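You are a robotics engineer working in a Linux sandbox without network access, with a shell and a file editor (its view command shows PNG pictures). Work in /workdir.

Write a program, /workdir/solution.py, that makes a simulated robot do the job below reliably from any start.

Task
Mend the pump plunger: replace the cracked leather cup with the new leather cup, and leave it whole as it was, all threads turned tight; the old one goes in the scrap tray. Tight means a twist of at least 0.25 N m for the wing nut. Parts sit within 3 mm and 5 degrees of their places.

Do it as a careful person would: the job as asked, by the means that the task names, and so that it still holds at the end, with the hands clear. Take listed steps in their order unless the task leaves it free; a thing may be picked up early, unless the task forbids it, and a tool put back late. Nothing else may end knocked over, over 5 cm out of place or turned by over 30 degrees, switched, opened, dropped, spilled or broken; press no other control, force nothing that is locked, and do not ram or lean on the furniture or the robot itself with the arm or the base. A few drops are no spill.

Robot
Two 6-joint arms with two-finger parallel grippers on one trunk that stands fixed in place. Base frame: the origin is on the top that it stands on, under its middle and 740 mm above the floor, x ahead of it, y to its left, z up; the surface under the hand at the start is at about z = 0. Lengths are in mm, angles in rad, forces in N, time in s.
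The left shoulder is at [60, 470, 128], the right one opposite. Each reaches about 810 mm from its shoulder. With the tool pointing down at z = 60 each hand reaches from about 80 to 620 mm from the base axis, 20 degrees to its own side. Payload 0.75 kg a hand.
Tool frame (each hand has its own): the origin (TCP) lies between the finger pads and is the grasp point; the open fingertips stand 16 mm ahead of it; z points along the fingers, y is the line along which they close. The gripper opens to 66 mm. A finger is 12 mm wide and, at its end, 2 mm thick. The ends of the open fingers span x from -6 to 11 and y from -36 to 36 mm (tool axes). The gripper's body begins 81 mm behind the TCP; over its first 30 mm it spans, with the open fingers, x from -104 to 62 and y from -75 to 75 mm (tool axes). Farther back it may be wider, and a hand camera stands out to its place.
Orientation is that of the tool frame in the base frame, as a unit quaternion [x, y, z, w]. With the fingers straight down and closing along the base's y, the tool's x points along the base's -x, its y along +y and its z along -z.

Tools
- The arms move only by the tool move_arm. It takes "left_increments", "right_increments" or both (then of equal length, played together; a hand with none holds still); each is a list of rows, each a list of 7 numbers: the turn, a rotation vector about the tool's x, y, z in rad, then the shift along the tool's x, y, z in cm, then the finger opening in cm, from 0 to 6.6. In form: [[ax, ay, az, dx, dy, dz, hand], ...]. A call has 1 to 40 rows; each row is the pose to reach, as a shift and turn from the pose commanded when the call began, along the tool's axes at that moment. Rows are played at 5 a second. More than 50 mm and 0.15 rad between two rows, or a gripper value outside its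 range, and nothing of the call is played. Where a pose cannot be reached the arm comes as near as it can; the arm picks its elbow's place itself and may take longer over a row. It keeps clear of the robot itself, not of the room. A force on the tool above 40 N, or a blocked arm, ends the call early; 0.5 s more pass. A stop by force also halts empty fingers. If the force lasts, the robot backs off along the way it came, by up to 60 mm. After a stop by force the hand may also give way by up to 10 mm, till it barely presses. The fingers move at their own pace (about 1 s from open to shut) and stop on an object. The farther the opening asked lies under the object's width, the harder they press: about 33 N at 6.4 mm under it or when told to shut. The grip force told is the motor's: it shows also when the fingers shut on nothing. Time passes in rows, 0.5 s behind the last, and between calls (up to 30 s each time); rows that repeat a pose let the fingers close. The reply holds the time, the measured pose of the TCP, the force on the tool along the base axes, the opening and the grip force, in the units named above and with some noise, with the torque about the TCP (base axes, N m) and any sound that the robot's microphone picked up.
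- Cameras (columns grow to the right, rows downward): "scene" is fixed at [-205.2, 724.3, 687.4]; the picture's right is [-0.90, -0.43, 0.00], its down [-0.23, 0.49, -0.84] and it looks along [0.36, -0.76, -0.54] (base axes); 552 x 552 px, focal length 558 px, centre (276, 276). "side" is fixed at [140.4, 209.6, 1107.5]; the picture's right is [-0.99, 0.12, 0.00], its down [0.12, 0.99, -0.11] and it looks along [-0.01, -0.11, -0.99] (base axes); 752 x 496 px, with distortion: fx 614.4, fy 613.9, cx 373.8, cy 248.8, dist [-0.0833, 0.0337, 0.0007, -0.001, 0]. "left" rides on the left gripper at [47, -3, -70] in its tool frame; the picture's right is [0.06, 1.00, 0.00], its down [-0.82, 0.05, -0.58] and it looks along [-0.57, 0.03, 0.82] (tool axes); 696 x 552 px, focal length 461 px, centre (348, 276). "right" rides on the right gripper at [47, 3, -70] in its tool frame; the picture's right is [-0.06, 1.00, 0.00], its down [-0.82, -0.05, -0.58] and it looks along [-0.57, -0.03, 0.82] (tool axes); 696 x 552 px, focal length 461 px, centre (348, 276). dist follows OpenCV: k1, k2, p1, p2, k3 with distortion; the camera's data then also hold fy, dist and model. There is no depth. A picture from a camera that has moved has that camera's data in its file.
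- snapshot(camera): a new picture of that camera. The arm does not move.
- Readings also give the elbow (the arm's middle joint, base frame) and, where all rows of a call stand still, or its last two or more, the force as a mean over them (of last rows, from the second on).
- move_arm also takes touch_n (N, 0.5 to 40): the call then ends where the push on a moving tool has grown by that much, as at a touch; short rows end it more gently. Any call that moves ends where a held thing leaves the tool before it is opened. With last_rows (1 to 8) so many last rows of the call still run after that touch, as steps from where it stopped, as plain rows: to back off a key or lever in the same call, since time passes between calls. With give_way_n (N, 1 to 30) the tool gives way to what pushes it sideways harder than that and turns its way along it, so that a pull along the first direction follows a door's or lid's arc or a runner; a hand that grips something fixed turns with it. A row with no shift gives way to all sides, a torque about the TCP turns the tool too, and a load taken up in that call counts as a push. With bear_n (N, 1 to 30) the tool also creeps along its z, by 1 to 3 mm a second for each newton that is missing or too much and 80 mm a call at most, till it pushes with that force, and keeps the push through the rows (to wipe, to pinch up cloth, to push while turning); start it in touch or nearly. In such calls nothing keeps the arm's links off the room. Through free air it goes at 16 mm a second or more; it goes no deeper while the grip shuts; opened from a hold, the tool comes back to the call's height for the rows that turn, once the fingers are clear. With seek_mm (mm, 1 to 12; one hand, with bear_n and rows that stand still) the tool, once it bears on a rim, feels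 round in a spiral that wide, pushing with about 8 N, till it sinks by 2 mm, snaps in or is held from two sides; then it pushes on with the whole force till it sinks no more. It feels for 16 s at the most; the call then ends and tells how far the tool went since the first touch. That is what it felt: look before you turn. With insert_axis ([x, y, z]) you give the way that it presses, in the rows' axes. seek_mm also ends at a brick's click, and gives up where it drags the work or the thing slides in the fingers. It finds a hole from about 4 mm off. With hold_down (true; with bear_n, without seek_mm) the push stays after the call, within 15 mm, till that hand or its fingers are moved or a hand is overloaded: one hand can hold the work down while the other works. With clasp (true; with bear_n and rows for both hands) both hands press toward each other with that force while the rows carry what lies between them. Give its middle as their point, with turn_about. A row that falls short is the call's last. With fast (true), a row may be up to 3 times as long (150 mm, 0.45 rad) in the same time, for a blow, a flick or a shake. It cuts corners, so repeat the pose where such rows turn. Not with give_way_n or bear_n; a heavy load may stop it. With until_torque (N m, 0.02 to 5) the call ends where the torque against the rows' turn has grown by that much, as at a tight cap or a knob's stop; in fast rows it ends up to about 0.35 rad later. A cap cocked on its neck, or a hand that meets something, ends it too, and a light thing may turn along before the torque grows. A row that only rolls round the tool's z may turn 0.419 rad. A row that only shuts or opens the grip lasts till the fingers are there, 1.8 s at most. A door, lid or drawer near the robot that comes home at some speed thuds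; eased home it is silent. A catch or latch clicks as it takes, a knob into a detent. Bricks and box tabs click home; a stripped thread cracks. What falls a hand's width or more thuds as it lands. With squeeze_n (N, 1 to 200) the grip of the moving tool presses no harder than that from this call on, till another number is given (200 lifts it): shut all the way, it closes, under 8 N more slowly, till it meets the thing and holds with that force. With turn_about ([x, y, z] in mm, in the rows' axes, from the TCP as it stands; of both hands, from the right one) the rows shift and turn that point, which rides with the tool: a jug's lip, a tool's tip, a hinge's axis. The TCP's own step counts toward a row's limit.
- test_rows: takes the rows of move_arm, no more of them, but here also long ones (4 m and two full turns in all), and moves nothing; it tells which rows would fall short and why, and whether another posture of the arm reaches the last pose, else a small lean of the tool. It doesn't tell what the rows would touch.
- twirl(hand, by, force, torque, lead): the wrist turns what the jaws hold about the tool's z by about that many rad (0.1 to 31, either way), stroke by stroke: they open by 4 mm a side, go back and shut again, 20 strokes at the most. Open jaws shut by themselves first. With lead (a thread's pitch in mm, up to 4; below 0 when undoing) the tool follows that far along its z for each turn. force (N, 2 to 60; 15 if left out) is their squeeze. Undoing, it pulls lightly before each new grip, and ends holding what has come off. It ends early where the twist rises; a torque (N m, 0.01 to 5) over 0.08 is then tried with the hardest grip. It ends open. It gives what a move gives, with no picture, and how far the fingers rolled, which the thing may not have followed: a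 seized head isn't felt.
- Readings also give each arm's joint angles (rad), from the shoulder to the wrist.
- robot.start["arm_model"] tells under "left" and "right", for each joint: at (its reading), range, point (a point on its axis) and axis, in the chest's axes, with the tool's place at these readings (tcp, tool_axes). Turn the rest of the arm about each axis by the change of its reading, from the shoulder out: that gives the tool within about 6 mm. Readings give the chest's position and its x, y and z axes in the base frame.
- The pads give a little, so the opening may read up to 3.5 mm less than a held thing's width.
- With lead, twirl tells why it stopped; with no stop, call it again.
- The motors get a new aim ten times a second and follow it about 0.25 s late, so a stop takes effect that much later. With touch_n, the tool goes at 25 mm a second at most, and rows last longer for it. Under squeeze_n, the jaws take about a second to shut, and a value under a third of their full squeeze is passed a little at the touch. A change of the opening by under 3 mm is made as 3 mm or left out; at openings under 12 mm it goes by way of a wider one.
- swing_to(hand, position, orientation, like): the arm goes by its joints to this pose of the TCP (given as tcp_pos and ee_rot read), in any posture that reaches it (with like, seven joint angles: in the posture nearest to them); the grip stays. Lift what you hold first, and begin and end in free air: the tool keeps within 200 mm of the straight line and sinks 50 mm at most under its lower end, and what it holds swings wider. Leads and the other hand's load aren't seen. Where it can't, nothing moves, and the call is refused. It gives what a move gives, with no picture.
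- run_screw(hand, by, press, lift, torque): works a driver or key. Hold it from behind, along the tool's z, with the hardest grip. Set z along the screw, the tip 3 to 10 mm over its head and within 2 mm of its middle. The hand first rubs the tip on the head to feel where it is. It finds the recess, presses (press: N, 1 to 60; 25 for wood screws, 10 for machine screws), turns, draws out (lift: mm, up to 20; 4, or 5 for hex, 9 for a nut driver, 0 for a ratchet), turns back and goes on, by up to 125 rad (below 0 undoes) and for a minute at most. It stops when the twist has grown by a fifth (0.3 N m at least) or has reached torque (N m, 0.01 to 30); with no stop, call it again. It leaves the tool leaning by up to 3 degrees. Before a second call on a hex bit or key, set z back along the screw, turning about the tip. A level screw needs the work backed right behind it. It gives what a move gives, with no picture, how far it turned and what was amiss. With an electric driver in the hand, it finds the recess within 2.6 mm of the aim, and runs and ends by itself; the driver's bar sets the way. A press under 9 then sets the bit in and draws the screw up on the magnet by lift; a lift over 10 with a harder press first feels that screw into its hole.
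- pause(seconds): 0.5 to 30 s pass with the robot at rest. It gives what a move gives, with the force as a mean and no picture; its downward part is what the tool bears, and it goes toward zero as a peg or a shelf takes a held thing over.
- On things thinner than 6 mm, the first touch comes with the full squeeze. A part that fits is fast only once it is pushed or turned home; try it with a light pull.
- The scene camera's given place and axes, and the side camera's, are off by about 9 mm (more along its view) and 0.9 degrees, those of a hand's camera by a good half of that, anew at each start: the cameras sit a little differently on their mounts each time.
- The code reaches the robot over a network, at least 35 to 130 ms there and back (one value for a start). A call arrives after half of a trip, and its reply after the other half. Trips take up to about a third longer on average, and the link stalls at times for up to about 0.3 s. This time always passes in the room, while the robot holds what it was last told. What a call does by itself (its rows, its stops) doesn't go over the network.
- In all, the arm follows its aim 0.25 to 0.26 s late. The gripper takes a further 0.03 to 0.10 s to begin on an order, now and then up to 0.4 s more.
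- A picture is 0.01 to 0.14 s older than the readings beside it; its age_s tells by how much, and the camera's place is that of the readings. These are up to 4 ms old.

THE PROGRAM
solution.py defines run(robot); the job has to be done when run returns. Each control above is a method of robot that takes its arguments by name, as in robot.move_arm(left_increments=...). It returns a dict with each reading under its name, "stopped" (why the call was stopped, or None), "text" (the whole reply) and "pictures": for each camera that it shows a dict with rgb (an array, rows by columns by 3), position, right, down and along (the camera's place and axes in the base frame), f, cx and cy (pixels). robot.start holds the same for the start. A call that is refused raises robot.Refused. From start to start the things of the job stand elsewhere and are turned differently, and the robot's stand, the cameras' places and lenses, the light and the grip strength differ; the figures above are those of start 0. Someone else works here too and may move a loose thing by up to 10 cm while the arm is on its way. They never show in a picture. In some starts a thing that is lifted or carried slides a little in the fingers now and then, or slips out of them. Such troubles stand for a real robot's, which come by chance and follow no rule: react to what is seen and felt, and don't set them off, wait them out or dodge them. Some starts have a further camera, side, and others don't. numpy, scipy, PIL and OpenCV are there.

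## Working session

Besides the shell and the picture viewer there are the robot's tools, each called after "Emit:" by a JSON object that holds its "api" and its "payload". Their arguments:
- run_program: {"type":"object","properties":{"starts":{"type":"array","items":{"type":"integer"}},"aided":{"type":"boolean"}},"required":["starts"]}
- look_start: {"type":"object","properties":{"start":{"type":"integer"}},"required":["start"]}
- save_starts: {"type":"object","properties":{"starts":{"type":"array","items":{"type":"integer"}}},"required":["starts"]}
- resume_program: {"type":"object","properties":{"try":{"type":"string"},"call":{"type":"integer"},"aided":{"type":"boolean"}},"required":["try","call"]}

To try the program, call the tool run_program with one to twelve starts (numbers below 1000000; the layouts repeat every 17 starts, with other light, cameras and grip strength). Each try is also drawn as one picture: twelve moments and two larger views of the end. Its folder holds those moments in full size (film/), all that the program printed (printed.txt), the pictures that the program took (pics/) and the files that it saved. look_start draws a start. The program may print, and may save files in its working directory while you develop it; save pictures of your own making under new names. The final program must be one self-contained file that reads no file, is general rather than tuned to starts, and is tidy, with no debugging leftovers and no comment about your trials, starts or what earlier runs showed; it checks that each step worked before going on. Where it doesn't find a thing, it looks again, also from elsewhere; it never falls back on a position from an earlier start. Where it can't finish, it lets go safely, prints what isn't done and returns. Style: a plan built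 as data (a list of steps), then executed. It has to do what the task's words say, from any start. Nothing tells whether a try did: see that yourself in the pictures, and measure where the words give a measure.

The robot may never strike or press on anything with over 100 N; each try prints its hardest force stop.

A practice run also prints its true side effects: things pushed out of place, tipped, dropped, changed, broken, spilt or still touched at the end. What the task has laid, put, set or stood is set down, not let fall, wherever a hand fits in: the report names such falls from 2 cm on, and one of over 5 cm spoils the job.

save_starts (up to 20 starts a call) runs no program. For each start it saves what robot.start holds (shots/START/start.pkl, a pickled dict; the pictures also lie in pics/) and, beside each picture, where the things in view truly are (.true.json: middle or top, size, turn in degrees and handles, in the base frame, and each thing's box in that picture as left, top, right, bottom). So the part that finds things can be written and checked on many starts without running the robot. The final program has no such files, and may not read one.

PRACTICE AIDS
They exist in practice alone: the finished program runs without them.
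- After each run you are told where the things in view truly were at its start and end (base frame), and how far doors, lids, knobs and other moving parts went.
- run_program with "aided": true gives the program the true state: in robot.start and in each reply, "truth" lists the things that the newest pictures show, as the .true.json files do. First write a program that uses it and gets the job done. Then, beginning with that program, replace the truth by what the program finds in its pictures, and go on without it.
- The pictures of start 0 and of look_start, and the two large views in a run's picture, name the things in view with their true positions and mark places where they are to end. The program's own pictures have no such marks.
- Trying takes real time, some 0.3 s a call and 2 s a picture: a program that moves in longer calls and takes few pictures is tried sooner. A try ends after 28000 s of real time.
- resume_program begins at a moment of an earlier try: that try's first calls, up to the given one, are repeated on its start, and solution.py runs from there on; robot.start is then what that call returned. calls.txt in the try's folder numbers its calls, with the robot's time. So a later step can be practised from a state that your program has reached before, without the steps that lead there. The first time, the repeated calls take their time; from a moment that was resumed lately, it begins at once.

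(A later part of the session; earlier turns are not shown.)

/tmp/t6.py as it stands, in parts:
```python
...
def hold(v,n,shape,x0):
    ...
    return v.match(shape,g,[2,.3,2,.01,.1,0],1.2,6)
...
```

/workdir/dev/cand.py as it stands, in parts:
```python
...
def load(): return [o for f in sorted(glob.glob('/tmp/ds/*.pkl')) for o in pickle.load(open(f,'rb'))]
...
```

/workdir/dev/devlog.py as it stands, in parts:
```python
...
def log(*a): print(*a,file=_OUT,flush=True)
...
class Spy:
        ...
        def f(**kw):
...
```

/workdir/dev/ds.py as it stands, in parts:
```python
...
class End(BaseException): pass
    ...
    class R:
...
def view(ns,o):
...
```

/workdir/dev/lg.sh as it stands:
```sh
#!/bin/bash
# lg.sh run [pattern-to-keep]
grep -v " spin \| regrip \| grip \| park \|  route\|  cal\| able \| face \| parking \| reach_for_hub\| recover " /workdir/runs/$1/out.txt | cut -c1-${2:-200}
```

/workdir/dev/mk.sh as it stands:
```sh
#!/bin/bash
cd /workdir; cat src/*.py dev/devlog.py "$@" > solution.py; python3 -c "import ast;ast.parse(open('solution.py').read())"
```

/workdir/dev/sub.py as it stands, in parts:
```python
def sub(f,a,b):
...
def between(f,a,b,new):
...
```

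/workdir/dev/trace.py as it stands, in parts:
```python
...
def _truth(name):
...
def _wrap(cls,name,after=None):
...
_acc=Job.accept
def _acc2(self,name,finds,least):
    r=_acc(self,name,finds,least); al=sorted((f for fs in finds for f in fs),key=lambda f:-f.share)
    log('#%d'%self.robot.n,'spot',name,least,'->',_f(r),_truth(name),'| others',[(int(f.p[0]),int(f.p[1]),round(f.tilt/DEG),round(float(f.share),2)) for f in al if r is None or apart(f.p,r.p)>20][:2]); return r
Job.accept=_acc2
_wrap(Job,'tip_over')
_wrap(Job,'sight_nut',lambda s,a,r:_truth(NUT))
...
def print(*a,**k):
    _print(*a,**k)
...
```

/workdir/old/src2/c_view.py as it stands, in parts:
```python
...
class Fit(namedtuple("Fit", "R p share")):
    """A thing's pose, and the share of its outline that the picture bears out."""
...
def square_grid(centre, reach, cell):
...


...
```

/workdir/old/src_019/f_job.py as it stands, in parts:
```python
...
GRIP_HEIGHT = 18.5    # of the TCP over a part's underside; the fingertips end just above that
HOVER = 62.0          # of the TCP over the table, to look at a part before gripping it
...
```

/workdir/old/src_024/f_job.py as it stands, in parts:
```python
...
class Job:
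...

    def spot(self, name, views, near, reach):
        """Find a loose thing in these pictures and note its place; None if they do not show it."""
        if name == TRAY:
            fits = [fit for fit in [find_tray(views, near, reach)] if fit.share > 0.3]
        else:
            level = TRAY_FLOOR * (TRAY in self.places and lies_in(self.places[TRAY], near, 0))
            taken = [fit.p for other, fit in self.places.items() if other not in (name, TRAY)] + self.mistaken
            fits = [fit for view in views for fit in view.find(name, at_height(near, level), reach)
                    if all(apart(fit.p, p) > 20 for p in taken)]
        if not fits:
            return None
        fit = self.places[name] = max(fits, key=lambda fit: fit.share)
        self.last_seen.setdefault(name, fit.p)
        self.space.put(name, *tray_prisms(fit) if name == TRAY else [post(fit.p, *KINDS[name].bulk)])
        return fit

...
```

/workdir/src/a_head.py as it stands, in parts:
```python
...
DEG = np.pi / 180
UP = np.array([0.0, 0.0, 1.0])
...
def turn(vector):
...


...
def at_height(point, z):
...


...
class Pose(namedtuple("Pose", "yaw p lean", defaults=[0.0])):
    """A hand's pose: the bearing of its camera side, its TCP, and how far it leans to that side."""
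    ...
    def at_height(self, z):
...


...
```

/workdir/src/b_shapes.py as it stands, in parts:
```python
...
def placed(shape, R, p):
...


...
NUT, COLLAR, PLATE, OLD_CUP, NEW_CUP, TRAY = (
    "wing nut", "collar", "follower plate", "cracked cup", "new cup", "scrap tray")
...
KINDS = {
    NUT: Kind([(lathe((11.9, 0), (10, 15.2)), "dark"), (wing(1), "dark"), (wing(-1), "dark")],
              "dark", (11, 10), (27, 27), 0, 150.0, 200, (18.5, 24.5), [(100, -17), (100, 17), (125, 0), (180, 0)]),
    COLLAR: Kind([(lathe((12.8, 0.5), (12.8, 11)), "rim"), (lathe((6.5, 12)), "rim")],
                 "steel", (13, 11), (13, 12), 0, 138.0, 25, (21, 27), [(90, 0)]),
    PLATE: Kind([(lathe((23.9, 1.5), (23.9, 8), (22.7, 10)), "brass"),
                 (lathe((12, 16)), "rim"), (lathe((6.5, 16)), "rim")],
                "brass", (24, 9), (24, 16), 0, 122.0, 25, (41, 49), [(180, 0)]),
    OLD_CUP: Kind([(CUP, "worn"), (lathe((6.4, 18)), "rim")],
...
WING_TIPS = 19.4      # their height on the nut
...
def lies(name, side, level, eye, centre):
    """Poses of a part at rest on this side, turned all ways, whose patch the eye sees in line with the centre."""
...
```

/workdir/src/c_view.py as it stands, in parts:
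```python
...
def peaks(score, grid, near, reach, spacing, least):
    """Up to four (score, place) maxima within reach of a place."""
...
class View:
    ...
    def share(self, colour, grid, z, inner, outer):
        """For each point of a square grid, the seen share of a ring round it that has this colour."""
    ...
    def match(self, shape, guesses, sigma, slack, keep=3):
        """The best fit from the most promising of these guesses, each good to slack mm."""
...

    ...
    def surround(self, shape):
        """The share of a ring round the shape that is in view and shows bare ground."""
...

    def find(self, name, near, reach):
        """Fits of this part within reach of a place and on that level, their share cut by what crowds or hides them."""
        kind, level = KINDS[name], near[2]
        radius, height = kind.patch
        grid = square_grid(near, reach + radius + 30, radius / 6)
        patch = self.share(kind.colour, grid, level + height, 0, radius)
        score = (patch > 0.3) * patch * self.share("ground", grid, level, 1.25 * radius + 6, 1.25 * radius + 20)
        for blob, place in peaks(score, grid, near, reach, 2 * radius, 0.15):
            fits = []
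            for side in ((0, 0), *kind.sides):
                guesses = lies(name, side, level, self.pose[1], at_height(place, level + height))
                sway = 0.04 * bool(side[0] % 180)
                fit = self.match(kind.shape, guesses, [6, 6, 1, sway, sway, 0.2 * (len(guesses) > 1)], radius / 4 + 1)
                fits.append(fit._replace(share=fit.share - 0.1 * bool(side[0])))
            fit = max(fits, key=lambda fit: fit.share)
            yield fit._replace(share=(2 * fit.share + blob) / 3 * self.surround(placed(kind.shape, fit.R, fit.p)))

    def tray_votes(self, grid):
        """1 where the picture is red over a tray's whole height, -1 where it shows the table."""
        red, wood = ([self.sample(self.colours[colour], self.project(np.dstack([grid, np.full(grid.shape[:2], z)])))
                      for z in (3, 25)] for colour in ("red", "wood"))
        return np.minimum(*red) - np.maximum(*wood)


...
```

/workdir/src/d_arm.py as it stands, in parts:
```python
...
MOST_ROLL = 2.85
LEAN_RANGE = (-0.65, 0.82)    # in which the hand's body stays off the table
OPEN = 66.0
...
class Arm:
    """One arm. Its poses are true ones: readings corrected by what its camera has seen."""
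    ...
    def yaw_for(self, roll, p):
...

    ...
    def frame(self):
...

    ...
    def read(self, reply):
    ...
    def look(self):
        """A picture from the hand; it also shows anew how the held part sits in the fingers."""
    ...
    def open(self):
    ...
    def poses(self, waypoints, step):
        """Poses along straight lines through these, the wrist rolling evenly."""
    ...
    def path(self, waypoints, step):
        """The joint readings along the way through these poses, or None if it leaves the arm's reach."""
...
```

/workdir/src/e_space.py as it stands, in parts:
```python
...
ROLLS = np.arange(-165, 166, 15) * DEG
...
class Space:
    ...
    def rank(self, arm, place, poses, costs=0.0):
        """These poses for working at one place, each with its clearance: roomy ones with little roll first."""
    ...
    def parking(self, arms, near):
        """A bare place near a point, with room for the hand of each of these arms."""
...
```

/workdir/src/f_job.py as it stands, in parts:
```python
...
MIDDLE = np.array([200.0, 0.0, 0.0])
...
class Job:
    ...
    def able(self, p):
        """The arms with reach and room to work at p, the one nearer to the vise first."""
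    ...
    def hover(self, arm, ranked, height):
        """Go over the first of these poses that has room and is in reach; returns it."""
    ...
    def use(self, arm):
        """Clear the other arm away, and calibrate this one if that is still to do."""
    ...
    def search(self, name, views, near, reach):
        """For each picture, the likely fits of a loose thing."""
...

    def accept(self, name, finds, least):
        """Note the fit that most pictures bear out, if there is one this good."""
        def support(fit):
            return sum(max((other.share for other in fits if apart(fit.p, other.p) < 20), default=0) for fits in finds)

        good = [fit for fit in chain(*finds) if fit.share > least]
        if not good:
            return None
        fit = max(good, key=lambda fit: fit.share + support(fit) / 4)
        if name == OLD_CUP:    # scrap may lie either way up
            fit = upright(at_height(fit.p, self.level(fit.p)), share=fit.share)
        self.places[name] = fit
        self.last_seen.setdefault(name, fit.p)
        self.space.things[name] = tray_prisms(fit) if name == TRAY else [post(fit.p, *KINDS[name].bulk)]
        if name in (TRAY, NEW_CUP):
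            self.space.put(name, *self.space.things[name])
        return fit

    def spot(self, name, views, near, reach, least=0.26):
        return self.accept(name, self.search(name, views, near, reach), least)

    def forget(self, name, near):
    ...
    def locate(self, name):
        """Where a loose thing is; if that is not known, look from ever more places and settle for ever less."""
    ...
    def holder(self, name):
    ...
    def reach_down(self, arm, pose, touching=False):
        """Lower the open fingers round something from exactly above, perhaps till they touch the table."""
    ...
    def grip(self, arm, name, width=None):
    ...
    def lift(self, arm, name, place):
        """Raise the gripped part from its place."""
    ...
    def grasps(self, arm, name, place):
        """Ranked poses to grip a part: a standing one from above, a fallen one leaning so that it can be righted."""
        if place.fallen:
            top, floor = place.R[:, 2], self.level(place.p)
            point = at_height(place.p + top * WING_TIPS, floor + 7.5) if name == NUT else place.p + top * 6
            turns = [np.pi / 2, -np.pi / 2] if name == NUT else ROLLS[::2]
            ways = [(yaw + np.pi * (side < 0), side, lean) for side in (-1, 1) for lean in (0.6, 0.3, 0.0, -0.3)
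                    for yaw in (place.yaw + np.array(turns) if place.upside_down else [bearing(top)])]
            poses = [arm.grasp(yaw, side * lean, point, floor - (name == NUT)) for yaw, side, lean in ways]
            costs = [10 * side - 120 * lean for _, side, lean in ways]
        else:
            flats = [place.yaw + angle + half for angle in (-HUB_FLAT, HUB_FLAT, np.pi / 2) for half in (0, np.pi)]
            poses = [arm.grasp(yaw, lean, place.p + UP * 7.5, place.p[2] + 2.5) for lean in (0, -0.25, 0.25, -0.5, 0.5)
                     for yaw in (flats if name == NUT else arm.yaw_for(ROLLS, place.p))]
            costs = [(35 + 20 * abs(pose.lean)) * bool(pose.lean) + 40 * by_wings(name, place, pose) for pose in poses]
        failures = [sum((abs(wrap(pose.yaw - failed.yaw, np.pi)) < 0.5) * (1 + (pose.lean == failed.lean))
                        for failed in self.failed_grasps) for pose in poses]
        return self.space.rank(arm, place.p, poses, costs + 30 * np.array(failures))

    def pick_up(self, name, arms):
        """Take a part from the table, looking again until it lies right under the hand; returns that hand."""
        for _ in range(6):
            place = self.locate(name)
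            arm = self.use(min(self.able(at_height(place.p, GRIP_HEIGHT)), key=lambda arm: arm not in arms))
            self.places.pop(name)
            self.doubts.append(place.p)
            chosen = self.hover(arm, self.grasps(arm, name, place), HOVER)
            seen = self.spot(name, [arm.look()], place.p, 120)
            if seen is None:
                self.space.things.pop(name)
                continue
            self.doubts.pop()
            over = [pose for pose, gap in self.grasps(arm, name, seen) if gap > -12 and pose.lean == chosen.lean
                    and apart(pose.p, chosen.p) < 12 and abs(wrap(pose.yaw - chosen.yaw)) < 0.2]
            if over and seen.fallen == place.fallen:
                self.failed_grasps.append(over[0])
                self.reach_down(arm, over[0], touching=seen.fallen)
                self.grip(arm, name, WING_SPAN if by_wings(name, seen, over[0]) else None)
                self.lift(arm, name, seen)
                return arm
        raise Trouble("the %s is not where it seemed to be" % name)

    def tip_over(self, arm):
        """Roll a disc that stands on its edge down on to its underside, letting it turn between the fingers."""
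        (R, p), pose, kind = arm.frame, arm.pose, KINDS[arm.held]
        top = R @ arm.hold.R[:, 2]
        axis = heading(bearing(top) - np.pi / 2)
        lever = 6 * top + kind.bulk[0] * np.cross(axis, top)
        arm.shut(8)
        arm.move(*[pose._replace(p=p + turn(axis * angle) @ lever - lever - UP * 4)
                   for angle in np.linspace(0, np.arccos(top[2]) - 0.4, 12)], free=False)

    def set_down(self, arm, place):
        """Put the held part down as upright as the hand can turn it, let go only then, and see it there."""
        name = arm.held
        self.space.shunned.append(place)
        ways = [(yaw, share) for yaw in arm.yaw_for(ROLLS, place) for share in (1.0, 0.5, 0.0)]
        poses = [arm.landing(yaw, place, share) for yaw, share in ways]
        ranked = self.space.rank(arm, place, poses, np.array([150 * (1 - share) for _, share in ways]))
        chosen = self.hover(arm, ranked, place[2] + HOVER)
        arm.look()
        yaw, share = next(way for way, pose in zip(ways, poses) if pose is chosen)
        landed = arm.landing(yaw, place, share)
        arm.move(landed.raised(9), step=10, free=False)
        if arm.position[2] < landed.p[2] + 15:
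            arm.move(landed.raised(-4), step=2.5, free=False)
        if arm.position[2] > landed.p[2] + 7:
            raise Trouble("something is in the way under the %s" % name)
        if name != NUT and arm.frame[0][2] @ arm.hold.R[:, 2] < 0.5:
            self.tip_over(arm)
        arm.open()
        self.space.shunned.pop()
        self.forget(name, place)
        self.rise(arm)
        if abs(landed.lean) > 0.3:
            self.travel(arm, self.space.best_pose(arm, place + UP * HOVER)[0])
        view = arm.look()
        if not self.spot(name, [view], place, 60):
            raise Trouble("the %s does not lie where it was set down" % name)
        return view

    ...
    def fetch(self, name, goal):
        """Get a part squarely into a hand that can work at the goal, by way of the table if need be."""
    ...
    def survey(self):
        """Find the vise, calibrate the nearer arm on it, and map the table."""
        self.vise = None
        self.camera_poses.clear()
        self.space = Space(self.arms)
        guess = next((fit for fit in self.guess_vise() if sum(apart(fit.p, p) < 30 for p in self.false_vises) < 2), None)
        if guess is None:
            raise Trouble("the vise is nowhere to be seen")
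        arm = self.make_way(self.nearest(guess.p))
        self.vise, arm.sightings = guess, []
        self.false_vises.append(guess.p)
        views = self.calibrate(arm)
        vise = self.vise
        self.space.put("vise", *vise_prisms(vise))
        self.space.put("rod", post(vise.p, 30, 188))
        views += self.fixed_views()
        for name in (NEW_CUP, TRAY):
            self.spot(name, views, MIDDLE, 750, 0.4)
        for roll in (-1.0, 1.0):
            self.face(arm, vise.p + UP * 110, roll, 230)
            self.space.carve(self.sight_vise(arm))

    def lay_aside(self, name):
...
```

View /workdir/v/m.png

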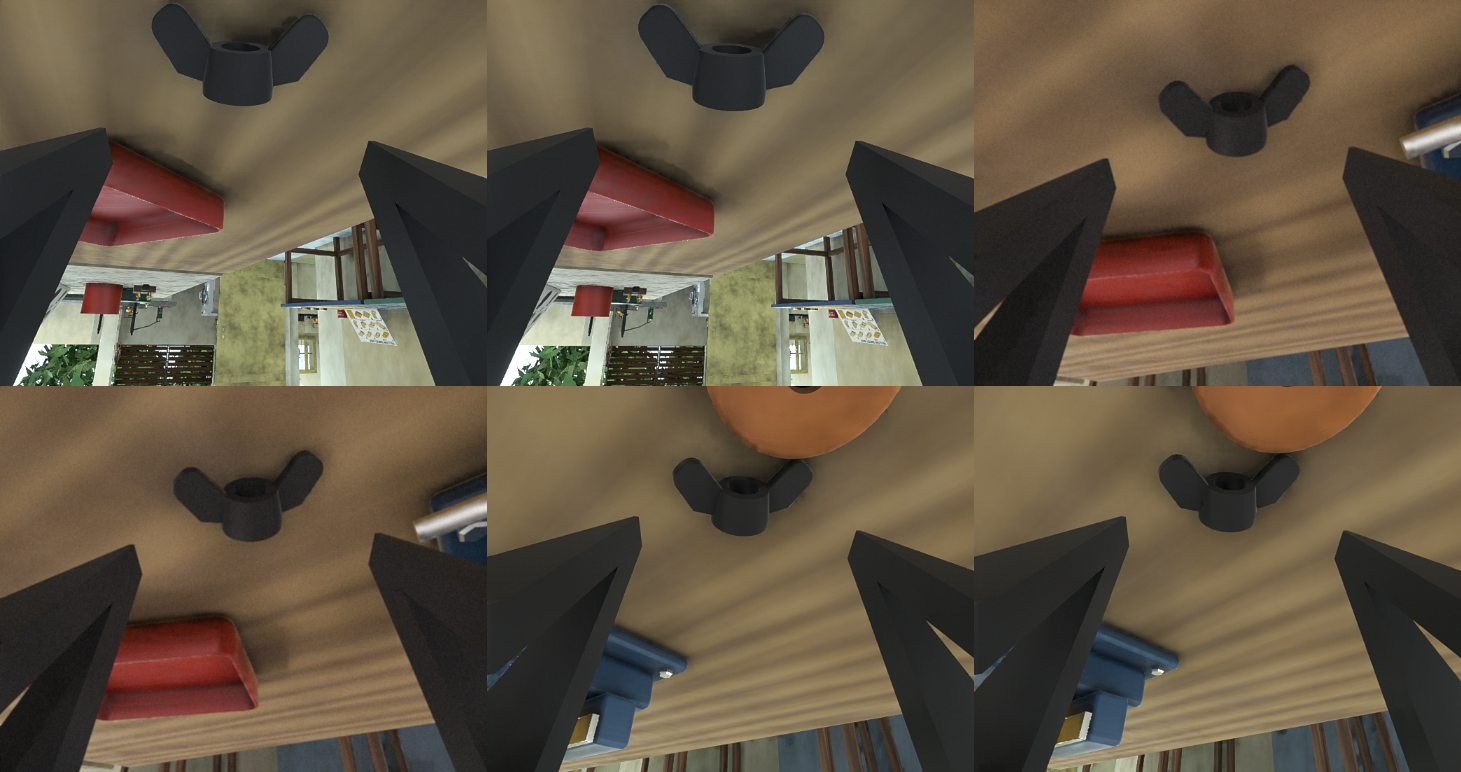

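```bash
cd /workdir && python3 - <<'E'
import pickle,numpy as np
rec=pickle.load(open('runs/029_start18/rec.pkl','rb'))
for i in range(321,336):
    n,kw,r=rec[i]; rows=kw.get('right_increments')
    t=[(x['centre'],x['tilt']) for x in r.get('truth') or [] if x['name']=='follower plate']
    print(i,n,len(rows) if rows else '',{k:v for k,v in kw.items() if 'incr' not in k},r.get('right_tcp_pos'),r.get('right_ft_force'),r.get('right_opening'),r.get('right_grasp_force'),t)
E
python3 dev/pm.py 029_start18 3 0.7 326 335 355
```

```text
321 move_arm 5 {} [192.8, -307.6, 20.6] [1.7, 1.9, 3.0] 66.1 0.1 [([182.0, -304.0, 8.0], 180)]
322 move_arm 1 {'squeeze_n': 25} [192.6, -307.8, 20.3] [0.4, 0.9, 4.1] 44.5 25.9 [([183.0, -304.0, 8.0], 180)]
323 move_arm 7 {} [192.3, -309.0, 64.9] [1.3, 1.4, -5.4] 44.5 25.8 [([182.0, -305.0, 53.0], 180)]
324 test_rows 23 {} None None None None [([182.0, -305.0, 53.0], 180)]
325 move_arm 29 {} [196.0, -289.4, 68.8] [-0.5, -3.8, -0.5] 44.5 25.5 [([187.0, -295.0, 56.0], 99)]
326 snapshot  {'camera': 'right'} None None None None [([187.0, -295.0, 56.0], 99)]
327 move_arm 4 {} [195.8, -287.7, 44.7] [0.5, 0.8, 1.0] 44.5 25.6 [([186.0, -294.0, 32.0], 99)]
328 move_arm 7 {} [196.3, -287.6, 34.1] [-1.3, 2.5, 12.1] 44.1 24.5 [([187.0, -294.0, 22.0], 100)]
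329 move_arm 1 {'squeeze_n': 8} [196.7, -287.6, 33.2] [-0.8, 1.1, 6.2] 44.1 8.3 [([187.0, -294.0, 22.0], 102)]
330 move_arm 13 {} [187.2, -264.8, 25.4] [-0.5, -9.0, 13.2] 44.1 8.7 [([178.0, -272.0, 22.0], 90)]
331 move_arm 1 {} [194.1, -260.6, 26.1] [7.1, -3.0, 10.3] 64.6 0.2 [([179.0, -272.0, 22.0], 90)]
332 move_arm 4 {} [193.1, -261.4, 69.5] [-0.4, -0.5, -3.8] 66.1 0.1 [([179.0, -272.0, 22.0], 90)]
333 test_rows 20 {} None None None None [([179.0, -272.0, 22.0], 90)]
334 move_arm 30 {} [188.7, -293.2, 61.6] [-1.5, -3.0, -1.7] 66.1 0.0 [([179.0, -272.0, 22.0], 90)]
335 snapshot  {'camera': 'right'} None None None None [([179.0, -272.0, 22.0], 90)]
```

View /workdir/v/m.png

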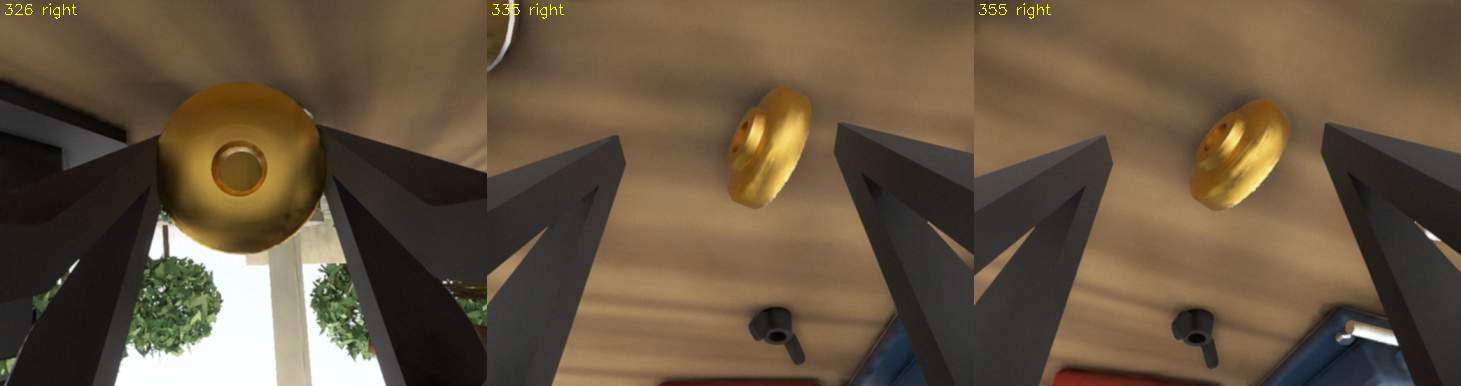

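```bash
cd /workdir && python3 - <<'E'
import sys; sys.path.insert(0,'dev')
from sub import *
s=open('src/b_shapes.py').read()
assert s.count("[(180, 0)])")==3
open('src/b_shapes.py','w').write(s.replace("[(180, 0)])","[(90, 0), (180, 0)])"))
between('c_view.py','''    def find(self, name''','''    def tray_votes''','''    def on_table(self, name, guesses):
        """The best fit of a part that rests on the table in one of these poses."""
        kind, leaning = KINDS[name], abs(guesses[0].R[2, 2]) < 0.9
        sigma = [6, 6, 1, 0.04 * leaning, 0.04 * leaning, 0.2 * (leaning or name == NUT)]
        return self.match(kind.shape, guesses, sigma, kind.patch[0] / 4 + 1)

    def find(self, name, near, reach):
        """Fits of this part within reach of a place and on that level, their share cut by what crowds or hides them."""
        kind, level = KINDS[name], near[2]
        radius, height = kind.patch
        grid = square_grid(near, reach + radius + 30, radius / 6)
        patch = self.share(kind.colour, grid, level + height, 0, radius)
        score = (patch > 0.3) * patch * self.share("ground", grid, level, 1.25 * radius + 6, 1.25 * radius + 20)
        for blob, place in peaks(score, grid, near, reach, 2 * radius, 0.15):
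            fits = [self.on_table(name, lies(name, side, level, self.pose[1], at_height(place, level + height)))
                    for side in ((0, 0), *kind.sides)]
            fit = max((fit._replace(share=fit.share - 0.1 * fit.fallen) for fit in fits), key=lambda fit: fit.share)
            yield fit._replace(share=(2 * fit.share + blob) / 3 * self.surround(placed(kind.shape, fit.R, fit.p)))

    def find_again(self, name, fit):
        """The fit of a part near the pose in which another picture showed it."""
        fit = self.on_table(name, [fit._replace(p=fit.p + [x, y, 0]) for x in range(-8, 9, 4) for y in range(-8, 9, 4)])
        return fit._replace(share=(fit.share - 0.1 * fit.fallen) * self.surround(placed(KINDS[name].shape, fit.R, fit.p)))

''')
sub('d_arm.py','LEAN_RANGE = (-0.65, 0.82)    # in which',"LEAN_RANGE = (-0.65, 0.92)    # a quarter turn in which")
sub('f_job.py','''        if name == OLD_CUP:    # scrap''','''        if name == OLD_CUP and fit.upside_down:    # scrap''')
sub('f_job.py','''            seen = self.spot(name, [arm.look()], place.p, 120)
''','''            view = arm.look()
            seen = self.accept(name, self.search(name, [view], place.p, 120) + [[view.find_again(name, place)]])
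''')
sub('f_job.py','''    def accept(self, name, finds, least):''','''    def accept(self, name, finds, least=0.26):''')
sub('f_job.py','''    def spot(self, name, views, near, reach, least=0.26):
        return self.accept(name, self.search(name, views, near, reach), least)
''','''    def spot(self, name, views, near, reach):
        return self.accept(name, self.search(name, views, near, reach))
''')
sub('f_job.py','''            self.spot(name, views, MIDDLE, 750, 0.4)''','''            self.accept(name, self.search(name, views, MIDDLE, 750), 0.4)''')
sub('f_job.py','''            top, floor = place.R[:, 2], self.level(place.p)
            point = at_height(place.p + top * WING_TIPS, floor + 7.5) if name == NUT else place.p + top * 6
''','''            top, level = place.R[:, 2], self.level(place.p)
            point = at_height(place.p + top * WING_TIPS, level + 7.5) if name == NUT else place.p + top * 6
            floor = level - 1 if name == NUT else max(level, point[2] - 13)
''')
sub('f_job.py','for lean in (0.6, 0.3, 0.0, -0.3)','for lean in (0.65, 0.3, 0.0, -0.3)')
sub('f_job.py','point, floor - (name == NUT)) for','point, floor) for')
between('f_job.py','    def tip_over','    def set_down','')
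sub('f_job.py','''        if name != NUT and arm.frame[0][2] @ arm.hold.R[:, 2] < 0.5:
            self.tip_over(arm)
''','')
s=open('dev/trace.py').read().replace("_wrap(Job,'tip_over')","").replace("def _acc2(self,name,finds,least):","def _acc2(self,name,finds,least=0.26):")
open('dev/trace.py','w').write(s)
E
cat > /tmp/a.py <<'E'
import sys,pickle; sys.path.insert(0,'/workdir/dev')
from cand import *
def mk(p,yaw,tilt,roll=0): return Fit(turn(UP*yaw*DEG)@turn([tilt*DEG,0,0]),np.array(p),0)
H={'029_start23':mk([314.4,34,17.3],-165,125.9),'029_start24':mk([177.3,-187.3,13.2],-76,99.6),'029_start19':mk([137.3,282.4,14.1],-138,101.6)}
for o in pickle.load(open('/tmp/close.pkl','rb')):
    v=view(ns,o); h=H[o['run']]
    fs=[v.find_again(NUT,h._replace(R=h.R@turn(UP*a*DEG))) for a in (-17,0,17)]
    print(o['run'],o['n'],[(f.p.round(1),round(f.tilt/DEG),round(float(f.share),2)) for f in fs])
E
python3 /tmp/a.py
cat > dev/flip.py <<'E'
# practice only: turn a part upside down (or on its side) first, then let the program deal with it
def _flip(job,name,times):
    for k in range(times):
        if name in job.stack: job.lay_aside(name)
        place=job.locate(name); h=KINDS[name].bulk[1]
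        fake=Fit(place.R@turn([np.pi,0,0]),place.p+place.R[:,2]*(12 if name!=NUT else h),1.0)
        arm=job.use(job.able(at_height(place.p,GRIP_HEIGHT))[0])
        pose=job.hover(arm,job.grasps(arm,name,fake),HOVER); job.reach_down(arm,pose,True); job.grip(arm,name); job.lift(arm,name,fake)
        sh=Arm.sight_hold; Arm.sight_hold=lambda s,v:None
        try: job.set_down(arm,job.space.parking([arm],job.vise.p))
        except Trouble as e: log('flip trouble',e)
        finally: Arm.sight_hold=sh
        log('FLIPPED',_truth(name))
E
cat > dev/sc.py <<'E'
PLAN=PLAN[:3]+[("flip",_flip,NEW_CUP,2),("right it",lambda j:(j.set_down(j.fetch(NEW_CUP,at_height(j.vise.p,185)),j.space.parking([j.holder(NEW_CUP)],j.vise.p)),log('END',_truth(NEW_CUP))))]
CAP=260
E
dev/mk.sh dev/trace.py dev/flip.py dev/sc.py
```

```text
029_start23 108 [(array([313.2,  35.1,  17.9]), 125, 0.38), (array([313.5,  34.6,  17.4]), 125, 0.45), (array([313.6,  35.1,  18. ]), 125, 0.4)]
029_start23 120 [(array([312.6,  36.1,  19.2]), 128, 0.39), (array([313.3,  35.4,  18.4]), 128, 0.48), (array([313.5,  36.5,  19.4]), 129, 0.43)]
029_start24 200 [(array([ 177.6, -187.5,   13. ]), 107, 0.27), (array([ 179.1, -187. ,   11.5]), 100, 0.63), (array([ 178.2, -187.5,   12.9]), 101, 0.67)]
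029_start24 212 [(array([ 177.3, -186.8,   13.3]), 102, 0.37), (array([ 178.7, -187.1,   11.7]), 101, 0.61), (array([ 177.9, -187.6,   12.8]), 101, 0.65)]
029_start19 193 [(array([136.9, 282.3,  13.9]), 102, 0.29), (array([137. , 281.1,  12.5]), 100, 0.57), (array([136.2, 281.6,  13.9]), 100, 0.59)]
029_start19 199 [(array([136.9, 282.3,  14.2]), 102, 0.28), (array([137.3, 281.2,  12.6]), 100, 0.55), (array([136.4, 281.8,  14. ]), 101, 0.55)]
```

Emit:
{"api": "run_program", "payload": {"starts": [16,22], "aided": true}}

```text
start 16: the program ran to its end; ended at 145 s after 95 calls; force stops 0; side effects: none; picture: runs/030_start16/film.png
truly, at the start (base frame, mm): new leather cup middle [294.0, -166.0, 9.0], turned 106.0 degrees; follower plate middle [184.0, -42.0, 130.0], turned 45.0 degrees; spacer collar middle [184.0, -42.0, 144.0], turned 45.0 degrees; wing nut middle [184.0, -42.0, 163.0], turned 45.0 degrees; cracked leather cup middle [184.0, -42.0, 113.0], turned 45.0 degrees; scrap top [133.0, -263.0, 4.0], turned 5.0 degrees; leaflet middle [255.0, 277.0, 133.0], turned 32.0 degrees; scrap tray middle [133.0, -263.0, 14.0], turned 5.0 degrees
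truly, at the end (base frame, mm): new leather cup middle [75.0, -120.0, 9.0], turned 9.0 degrees; follower plate middle [184.0, -42.0, 130.0], turned 45.0 degrees; spacer collar middle [184.0, -42.0, 144.0], turned 45.0 degrees; wing nut middle [184.0, -42.0, 163.0], turned 45.0 degrees; cracked leather cup middle [184.0, -42.0, 113.0], turned 45.0 degrees; scrap top [133.0, -263.0, 4.0], turned 5.0 degrees; scrap tray middle [133.0, -263.0, 14.0], turned 5.0 degrees; pipe paste tin middle [-71.0, 71.0, 25.0], turned 65.0 degrees; pump grease tin middle [-184.0, -99.0, 35.0], turned 65.0 degrees; leaflet middle [255.0, 277.0, 133.0], turned 32.0 degrees
The plunger is mended.

start 22: the program ran to its end; ended at 125 s after 83 calls; force stops 0; side effects: none; picture: runs/030_start22/film.png
truly, at the start (base frame, mm): new leather cup middle [253.0, -188.0, 9.0], turned 72.0 degrees; follower plate middle [219.0, -64.0, 130.0], turned 135.0 degrees; spacer collar middle [219.0, -64.0, 144.0], turned 135.0 degrees; wing nut middle [219.0, -64.0, 163.0], turned 135.0 degrees; cracked leather cup middle [219.0, -64.0, 113.0], turned 135.0 degrees; scrap top [387.0, -88.0, 4.0], turned 165.0 degrees; pump grease tin middle [276.0, -431.0, 35.0], turned 155.0 degrees; pipe paste tin middle [106.0, -318.0, 25.0], turned 155.0 degrees; scrap tray middle [387.0, -88.0, 14.0], turned 165.0 degrees
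truly, at the end (base frame, mm): new leather cup middle [117.0, -2.0, 9.0], turned -96.0 degrees; follower plate middle [219.0, -64.0, 130.0], turned 135.0 degrees; spacer collar middle [219.0, -64.0, 144.0], turned 135.0 degrees; wing nut middle [219.0, -64.0, 163.0], turned 135.0 degrees; cracked leather cup middle [219.0, -64.0, 113.0], turned 135.0 degrees; scrap top [387.0, -88.0, 4.0], turned 165.0 degrees; leaflet middle [-147.0, -136.0, 133.0], turned 132.0 degrees; scrap tray middle [387.0, -88.0, 14.0], turned 165.0 degrees; pipe paste tin middle [106.0, -318.0, 25.0], turned 155.0 degrees
The plunger is mended.
```

```bash
cd /workdir; for s in 16 22; do dev/lg.sh 030_start$s 220 | awk '/=== .* flip/{f=1} f' | grep -v " scan \|test_rows"; echo; done; python3 - <<'E'
import pickle,numpy as np
for s in (16,22):
  rec=pickle.load(open('runs/030_start%d/rec.pkl'%s,'rb')); last=None
  for i,(n,kw,r) in enumerate(rec):
    t=[(x['centre'],x['tilt']) for x in r.get('truth') or [] if x['name']=='new leather cup']
    if t and t!=last and n=='move_arm': print(i,t[0],r.get('right_opening'),end=' | '); last=t
  print()
E
```

```text
=== #17 flip t=24.4
#19 hover Pose([ 297.4 -158.8   16.4] yaw 225 lean -0.65) rank 0 gap 35
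#19-23 reach_down [R, Pose([ 297.4 -158.8   16.4] yaw 225 lean -0.65), True] -> None [ 297.4 -158.5   16.7] roll -0.14 F[1. 1. 3.] Mz -0.01 op 66.0 
#24-25 lift [R, new cup, Fit([ 291.9 -164.4   12.1] yaw -0 tilt 180.0 sh 1.00)] -> None [ 297.2 -158.5   58.8] roll -0.13 F[ 2.  2. -3.] Mz 0.04 op 54.3 Fit([ 3.9 -0.   8.4] yaw -129 tilt 37.1 sh 1.00)
#27 hover Pose([  66.8 -123.    37.3] yaw -137 lean 0.92) rank 0 gap 26
#35 spot new cup 0.26 -> Fit([102.4 -93.2  -0.3] yaw 0 tilt 0.0 sh 0.53)  TRUE [106.0, -96.0] z0.0 yaw 117.0 tilt 0 | others []
#25-35 set_down [R, [  70. -120.    0.]] -> view [  69.9 -120.9   59.3] roll 1.30 F[ 1. -6. -1.] Mz -0.06 op 65.8 
FLIPPED  TRUE [106.0, -96.0] z0.0 yaw 117.0 tilt 0
#37 hover Pose([ 96.7 -98.9  16.4] yaw 45 lean -0.65) rank 0 gap 19
#37-45 reach_down [R, Pose([ 96.7 -98.9  16.4] yaw 45 lean -0.65), True] -> None [ 96.7 -97.9  15.9] roll 2.46 F[-1. -0.  3.] Mz -0.10 op 65.8 
#46-47 lift [R, new cup, Fit([102.4 -93.2  11.7] yaw 0 tilt 180.0 sh 1.00)] -> None [  98.  -100.1   61.1] roll 2.46 F[ 1. -0. -5.] Mz 0.16 op 52.7 Fit([4.2 0.  7.3] yaw 52 tilt 37.0 sh 1.00)
#50 hover Pose([  67.6 -122.2   36.9] yaw -137 lean 0.92) rank 0 gap 26
#58 spot new cup 0.26 -> Fit([ 79.9 -61.    1.4] yaw -0 tilt 0.0 sh 0.55)  TRUE [84.0, -63.0] z0.0 yaw 6.0 tilt 0 | others []
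#47-58 set_down [R, [  70. -120.    0.]] -> view [  68.9 -120.2   61.8] roll 1.31 F[-0. -4. -0.] Mz 0.00 op 65.5 
FLIPPED  TRUE [84.0, -63.0] z0.0 yaw 6.0 tilt 0
=== #58 right it t=94.6
#60 hover Pose([ 79.7 -64.2  21.6] yaw -93 lean 0.25) rank 0 gap 4
#61 spot new cup 0.26 -> Fit([ 80.8 -61.   -0.5] yaw 0 tilt 0.0 sh 0.51)  TRUE [84.0, -63.0] z0.0 yaw 6.0 tilt 0 | others []
#61-67 reach_down [R, Pose([ 80.6 -64.2  19.7] yaw -93 lean 0.25)] -> None [ 79.4 -65.   18.6] roll -0.01 F[-3. -4. -6.] Mz -0.39 op 65.1 
#68-69 lift [R, new cup, Fit([ 80.8 -61.   -0.5] yaw 0 tilt 0.0 sh 0.51)] -> None [ 85.9 -64.2  60.4] roll 0.04 F[-1.  1. -5.] Mz 0.04 op 53.1 Fit([ 2.4  0.  20.2] yaw 0 tilt 165.4 sh 1.00)
#71 hover Pose([  69.9 -122.8   20.4] yaw -92 lean 0.25) rank 0 gap 39
#72-72 sight_hold [view] -> None [  70.7 -122.9   63.8] roll 0.01 F[ 0.  7. -0.] Mz 0.03 op 53.1 Fit([ 1.9 -0.  18.1] yaw 0 tilt 164.0 sh 0.75) TRUE [74.0, -122.0] z45.0 yaw 7.0 tilt 0
#77 spot new cup 0.26 -> Fit([  72.8 -115.8   -0.5] yaw -0 tilt 0.0 sh 0.68)  TRUE [76.0, -118.0] z0.0 yaw 8.0 tilt 0 | others []
#69-77 set_down [R, [  70. -120.    0.]] -> view [  74.4 -120.1   61.7] roll 0.02 F[-0. -1. -4.] Mz -0.01 op 66.0 
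#79 hover Pose([  72.8 -115.8   18. ] yaw -2 lean 0.00) rank 0 gap 30
#80 spot new cup 0.26 -> Fit([  72.1 -116.3   -0.2] yaw 0 tilt 0.0 sh 0.94)  TRUE [76.0, -118.0] z0.0 yaw 8.0 tilt 0 | others []
#80-85 reach_down [R, Pose([  72.1 -116.3   18.3] yaw -2 lean 0.00)] -> None [  72.2 -116.9   17.4] roll 1.57 F[ 1.  3. -2.] Mz 0.04 op 66.0 
#86-87 lift [R, new cup, Fit([  72.1 -116.3   -0.2] yaw 0 tilt 0.0 sh 0.94)] -> None [  72.6 -117.9   61. ] roll 1.57 F[ 0. -0. -4.] Mz 0.03 op 52.9 Fit([-0.3 -0.  17.8] yaw 0 tilt 179.5 sh 1.00)
#89 hover Pose([  70.3 -120.    18. ] yaw -2 lean -0.00) rank 0 gap 30
#90-90 sight_hold [view] -> None [  70.6 -119.2   60.7] roll 1.57 F[ 0.  6. -0.] Mz -0.03 op 52.9 Fit([ 0.3 -0.1 17. ] yaw -0 tilt 178.5 sh 0.87) TRUE [74.0, -120.0] z43.0 yaw 8.0 tilt 0
#95 spot new cup 0.26 -> Fit([  71.  -117.9   -0.2] yaw -0 tilt 0.0 sh 0.91)  TRUE [75.0, -120.0] z0.0 yaw 9.0 tilt 0 | others []
#87-95 set_down [R, [  70. -120.    0.]] -> view [  71.6 -119.3   62.3] roll 1.57 F[-0.  0. -5.] Mz 0.01 op 66.0 
END  TRUE [75.0, -120.0] z0.0 yaw 9.0 tilt 0
PRINT The plunger is mended.

=== #17 flip t=24.1
#19 hover Pose([ 262.9 -193.2   16.4] yaw 135 lean -0.65) rank 0 gap 27
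#19-27 reach_down [R, Pose([ 262.9 -193.2   16.4] yaw 135 lean -0.65), True] -> None [ 263.8 -192.3   16.9] roll -1.73 F[2. 0. 3.] Mz 0.12 op 66.0 
#28-29 lift [R, new cup, Fit([ 257.3 -187.7   12.1] yaw -0 tilt 180.0 sh 1.00)] -> None [ 262.4 -192.2   60.7] roll -1.74 F[ 0.  0. -4.] Mz -0.15 op 54.2 Fit([ 3.7 -0.   7.7] yaw 128 tilt 37.4 sh 1.00)
#32 hover Pose([120.1   0.1  40.6] yaw 53 lean 0.46) rank 0 gap 14
#40 spot new cup 0.26 -> Fit([104.9 -24.6  -1.6] yaw -0 tilt 0.0 sh 0.76)  TRUE [100.0, -25.0] z0.0 yaw -12.0 tilt 0 | others []
#29-40 set_down [R, [120.   0.   0.]] -> view [119.7  -1.7  59.9] roll 0.79 F[-1. -7. -0.] Mz -0.03 op 65.8 
FLIPPED  TRUE [100.0, -25.0] z0.0 yaw -12.0 tilt 0
#42 hover Pose([107.2 -15.8  16.4] yaw 255 lean -0.65) rank 0 gap -1
#42-50 reach_down [R, Pose([107.2 -15.8  16.4] yaw 255 lean -0.65), True] -> None [107.  -18.1  16.1] roll -0.16 F[0. 1. 3.] Mz -0.01 op 65.8 
#51-52 lift [R, new cup, Fit([104.9 -24.6  10.4] yaw -0 tilt 180.0 sh 1.00)] -> None [106.4 -19.8  60.6] roll -0.16 F[ 1.  1. -3.] Mz 0.03 op 54.4 Fit([1.9 0.  6.7] yaw -102 tilt 38.1 sh 1.00)
#54 hover Pose([120.8   1.   38.8] yaw 53 lean 0.46) rank 0 gap 14
#62 spot new cup 0.26 -> Fit([107.7 -20.3  -1.7] yaw -0 tilt 0.0 sh 0.85)  TRUE [103.0, -20.0] z0.0 yaw 162.0 tilt 0 | others []
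#52-62 set_down [R, [120.   0.   0.]] -> view [119.4  -3.8  60.3] roll 0.79 F[-0. -7. -0.] Mz -0.02 op 66.0 
FLIPPED  TRUE [103.0, -20.0] z0.0 yaw 162.0 tilt 0
=== #62 right it t=97.0
#64 hover Pose([107.7 -20.3  16.8] yaw -156 lean 0.00) rank 0 gap 8
#65 spot new cup 0.26 -> Fit([108.7 -20.2  -1.2] yaw 0 tilt 0.0 sh 0.86)  TRUE [103.0, -20.0] z0.0 yaw 162.0 tilt 0 | others []
#65-73 reach_down [R, Pose([108.7 -20.2  17.3] yaw -156 lean 0.00)] -> None [108.8 -20.6  16.9] roll -1.05 F[ 0.  6. -4.] Mz 0.02 op 66.0 
#74-75 lift [R, new cup, Fit([108.7 -20.2  -1.2] yaw 0 tilt 0.0 sh 0.86)] -> None [108.9 -21.2  62.6] roll -1.05 F[-0.  1. -4.] Mz 0.01 op 53.0 Fit([-0.8  0.  19.1] yaw 0 tilt 179.7 sh 1.00)
#77 hover Pose([120.5  -0.6  19.3] yaw -52 lean -0.00) rank 0 gap 18
#78-78 sight_hold [view] -> None [121.2   0.1  61.7] roll 0.79 F[-0. -6.  1.] Mz 0.00 op 53.0 Fit([-0.  -0.2 18.7] yaw -0 tilt 179.1 sh 0.78) TRUE [116.0, 0.0] z43.0 yaw -95.0 tilt 1
#83 spot new cup 0.26 -> Fit([122.   -1.6  -1.5] yaw -0 tilt 0.0 sh 0.90)  TRUE [117.0, -2.0] z0.0 yaw -96.0 tilt 0 | others []
#75-83 set_down [R, [120.   0.   0.]] -> view [122.4  -2.4  61.4] roll 0.79 F[ 0.  1. -4.] Mz -0.02 op 66.0 
END  TRUE [117.0, -2.0] z0.0 yaw -96.0 tilt 0
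PRINT The plunger is mended.

2 ([294.0, -166.0, 9.0], 0) 66.0 | 25 ([293.0, -166.0, 51.0], 0) 54.3 | 27 ([81.0, -123.0, 49.0], 89) 53.6 | 29 ([81.0, -121.0, 33.0], 90) 53.6 | 30 ([80.0, -119.0, 28.0], 90) 53.1 | 34 ([106.0, -96.0, 9.0], 0) 65.8 | 46 ([105.0, -95.0, 9.0], 0) 52.9 | 47 ([106.0, -97.0, 55.0], 0) 52.7 | 49 ([78.0, -121.0, 54.0], 89) 52.7 | 50 ([79.0, -121.0, 54.0], 90) 52.7 | 52 ([77.0, -121.0, 38.0], 90) 52.7 | 53 ([78.0, -121.0, 28.0], 90) 52.7 | 57 ([84.0, -63.0, 9.0], 0) 65.5 | 68 ([88.0, -63.0, 9.0], 0) 53.4 | 69 ([89.0, -63.0, 50.0], 0) 53.1 | 71 ([74.0, -122.0, 54.0], 0) 53.1 | 73 ([75.0, -122.0, 17.0], 2) 53.1 | 74 ([76.0, -118.0, 9.0], 0) 53.1 | 86 ([76.0, -119.0, 9.0], 0) 53.4 | 87 ([76.0, -119.0, 52.0], 0) 52.9 | 89 ([74.0, -120.0, 52.0], 0) 52.9 | 91 ([74.0, -121.0, 18.0], 1) 52.9 | 92 ([75.0, -120.0, 9.0], 0) 53.1 | 
2 ([253.0, -188.0, 9.0], 0) 66.0 | 28 ([254.0, -188.0, 9.0], 0) 55.0 | 29 ([253.0, -187.0, 54.0], 0) 54.2 | 31 ([184.0, -90.0, 207.0], 38) 53.6 | 32 ([115.0, -1.0, 51.0], 65) 53.0 | 34 ([115.0, 0.0, 45.0], 64) 52.7 | 35 ([113.0, -1.0, 32.0], 64) 52.7 | 36 ([100.0, -25.0, 9.0], 0) 65.8 | 52 ([100.0, -26.0, 55.0], 1) 54.4 | 54 ([113.0, -3.0, 53.0], 65) 54.4 | 56 ([113.0, -2.0, 38.0], 65) 54.4 | 57 ([113.0, -3.0, 30.0], 65) 54.5 | 58 ([103.0, -20.0, 9.0], 0) 66.0 | 74 ([102.0, -21.0, 9.0], 0) 53.8 | 75 ([104.0, -21.0, 54.0], 1) 53.0 | 77 ([116.0, 0.0, 53.0], 1) 53.0 | 79 ([117.0, -2.0, 17.0], 1) 53.8 | 80 ([117.0, -1.0, 9.0], 0) 52.7 | 81 ([117.0, -2.0, 9.0], 0) 66.0 | 
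```

```bash
cd /workdir && cat > dev/flip.py <<'E'
# practice only: turn a part upside down first, then let the program deal with it
def _flip(job,name,times):
    for k in range(times):
        if name in job.stack: job.lay_aside(name)
        place=job.locate(name); h=KINDS[name].bulk[1]
        if place.upside_down: return
        fake=Fit(place.R@turn([np.pi,0,0]),place.p+place.R[:,2]*(12 if name!=NUT else h),1.0)
        arm=job.use(job.able(at_height(place.p,GRIP_HEIGHT))[0])
        pose=job.hover(arm,job.grasps(arm,name,fake),HOVER); job.reach_down(arm,pose,True); job.grip(arm,name); job.lift(arm,name,fake)
        p=job.space.parking([arm],job.vise.p+np.array([60,-150,0])); poses=[Pose(y,at_height(p,72),l) for y in arm.yaw_for(ROLLS,p) for l in (1.6,1.5,1.4)]
        job.hover(arm,job.space.rank(arm,p,poses,np.array([-100*q.lean for q in poses])),80)
        arm.open(); job.forget(name,p); job.locate(name)
        log('FLIPPED',_truth(name))
def _right(j,name):
    arm=j.fetch(name,at_height(j.vise.p,185)); j.set_down(arm,j.space.parking([arm],j.vise.p)); log('END',_truth(name))
E
cat > dev/sc.py <<'E'
PLAN=PLAN[:3]+[("flip",_flip,NEW_CUP,2),("right it",_right,NEW_CUP)]
CAP=230
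E
dev/mk.sh dev/trace.py dev/flip.py dev/sc.py
cat > dev/tt.py <<'E'
import pickle,sys
rec=pickle.load(open('/workdir/runs/%s/rec.pkl'%sys.argv[1],'rb')); last=None
for i,(n,kw,r) in enumerate(rec):
    t=[([round(c) for c in x['centre']],x['tilt']) for x in r.get('truth') or [] if sys.argv[2] in x['name']]
    if t and t!=last and n=='move_arm': print(i,*t[0],end=' | '); last=t
print()
E
```

```text
(no output)
```

Emit:
{"api": "run_program", "payload": {"starts": [16,14], "aided": true}}

```text
start 16: the program ran to its end; ended at 146 s after 91 calls; force stops 0; side effects: none; picture: runs/031_start16/film.png
truly, at the start (base frame, mm): new leather cup middle [294.0, -166.0, 9.0], turned 106.0 degrees; follower plate middle [184.0, -42.0, 130.0], turned 45.0 degrees; spacer collar middle [184.0, -42.0, 144.0], turned 45.0 degrees; wing nut middle [184.0, -42.0, 163.0], turned 45.0 degrees; cracked leather cup middle [184.0, -42.0, 113.0], turned 45.0 degrees; scrap top [133.0, -263.0, 4.0], turned 5.0 degrees; leaflet middle [255.0, 277.0, 133.0], turned 32.0 degrees; scrap tray middle [133.0, -263.0, 14.0], turned 5.0 degrees
truly, at the end (base frame, mm): 
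The plunger is mended.

start 14: the program ran to its end; ended at 106 s after 66 calls; force stops 0; side effects: none; picture: runs/031_start14/film.png
truly, at the start (base frame, mm): new leather cup middle [337.0, 23.0, 9.0], turned 149.0 degrees; follower plate middle [184.0, -42.0, 130.0], turned 45.0 degrees; spacer collar middle [184.0, -42.0, 144.0], turned 45.0 degrees; wing nut middle [184.0, -42.0, 163.0], turned 45.0 degrees; cracked leather cup middle [184.0, -42.0, 113.0], turned 45.0 degrees; scrap top [106.0, -244.0, 4.0], turned 85.0 degrees; leaflet middle [205.0, 251.0, 133.0], turned 31.0 degrees; scrap tray middle [106.0, -244.0, 14.0], turned 85.0 degrees
truly, at the end (base frame, mm): new leather cup middle [299.0, -148.0, 9.0], turned 54.0 degrees; follower plate middle [184.0, -42.0, 130.0], turned 45.0 degrees; spacer collar middle [184.0, -42.0, 144.0], turned 45.0 degrees; wing nut middle [184.0, -42.0, 163.0], turned 45.0 degrees; cracked leather cup middle [184.0, -42.0, 113.0], turned 45.0 degrees; scrap top [106.0, -244.0, 4.0], turned 85.0 degrees; scrap tray middle [106.0, -244.0, 14.0], turned 85.0 degrees; leaflet middle [205.0, 251.0, 133.0], turned 31.0 degrees; pipe paste tin middle [-71.0, 71.0, 25.0], turned 65.0 degrees
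The plunger is mended.
```

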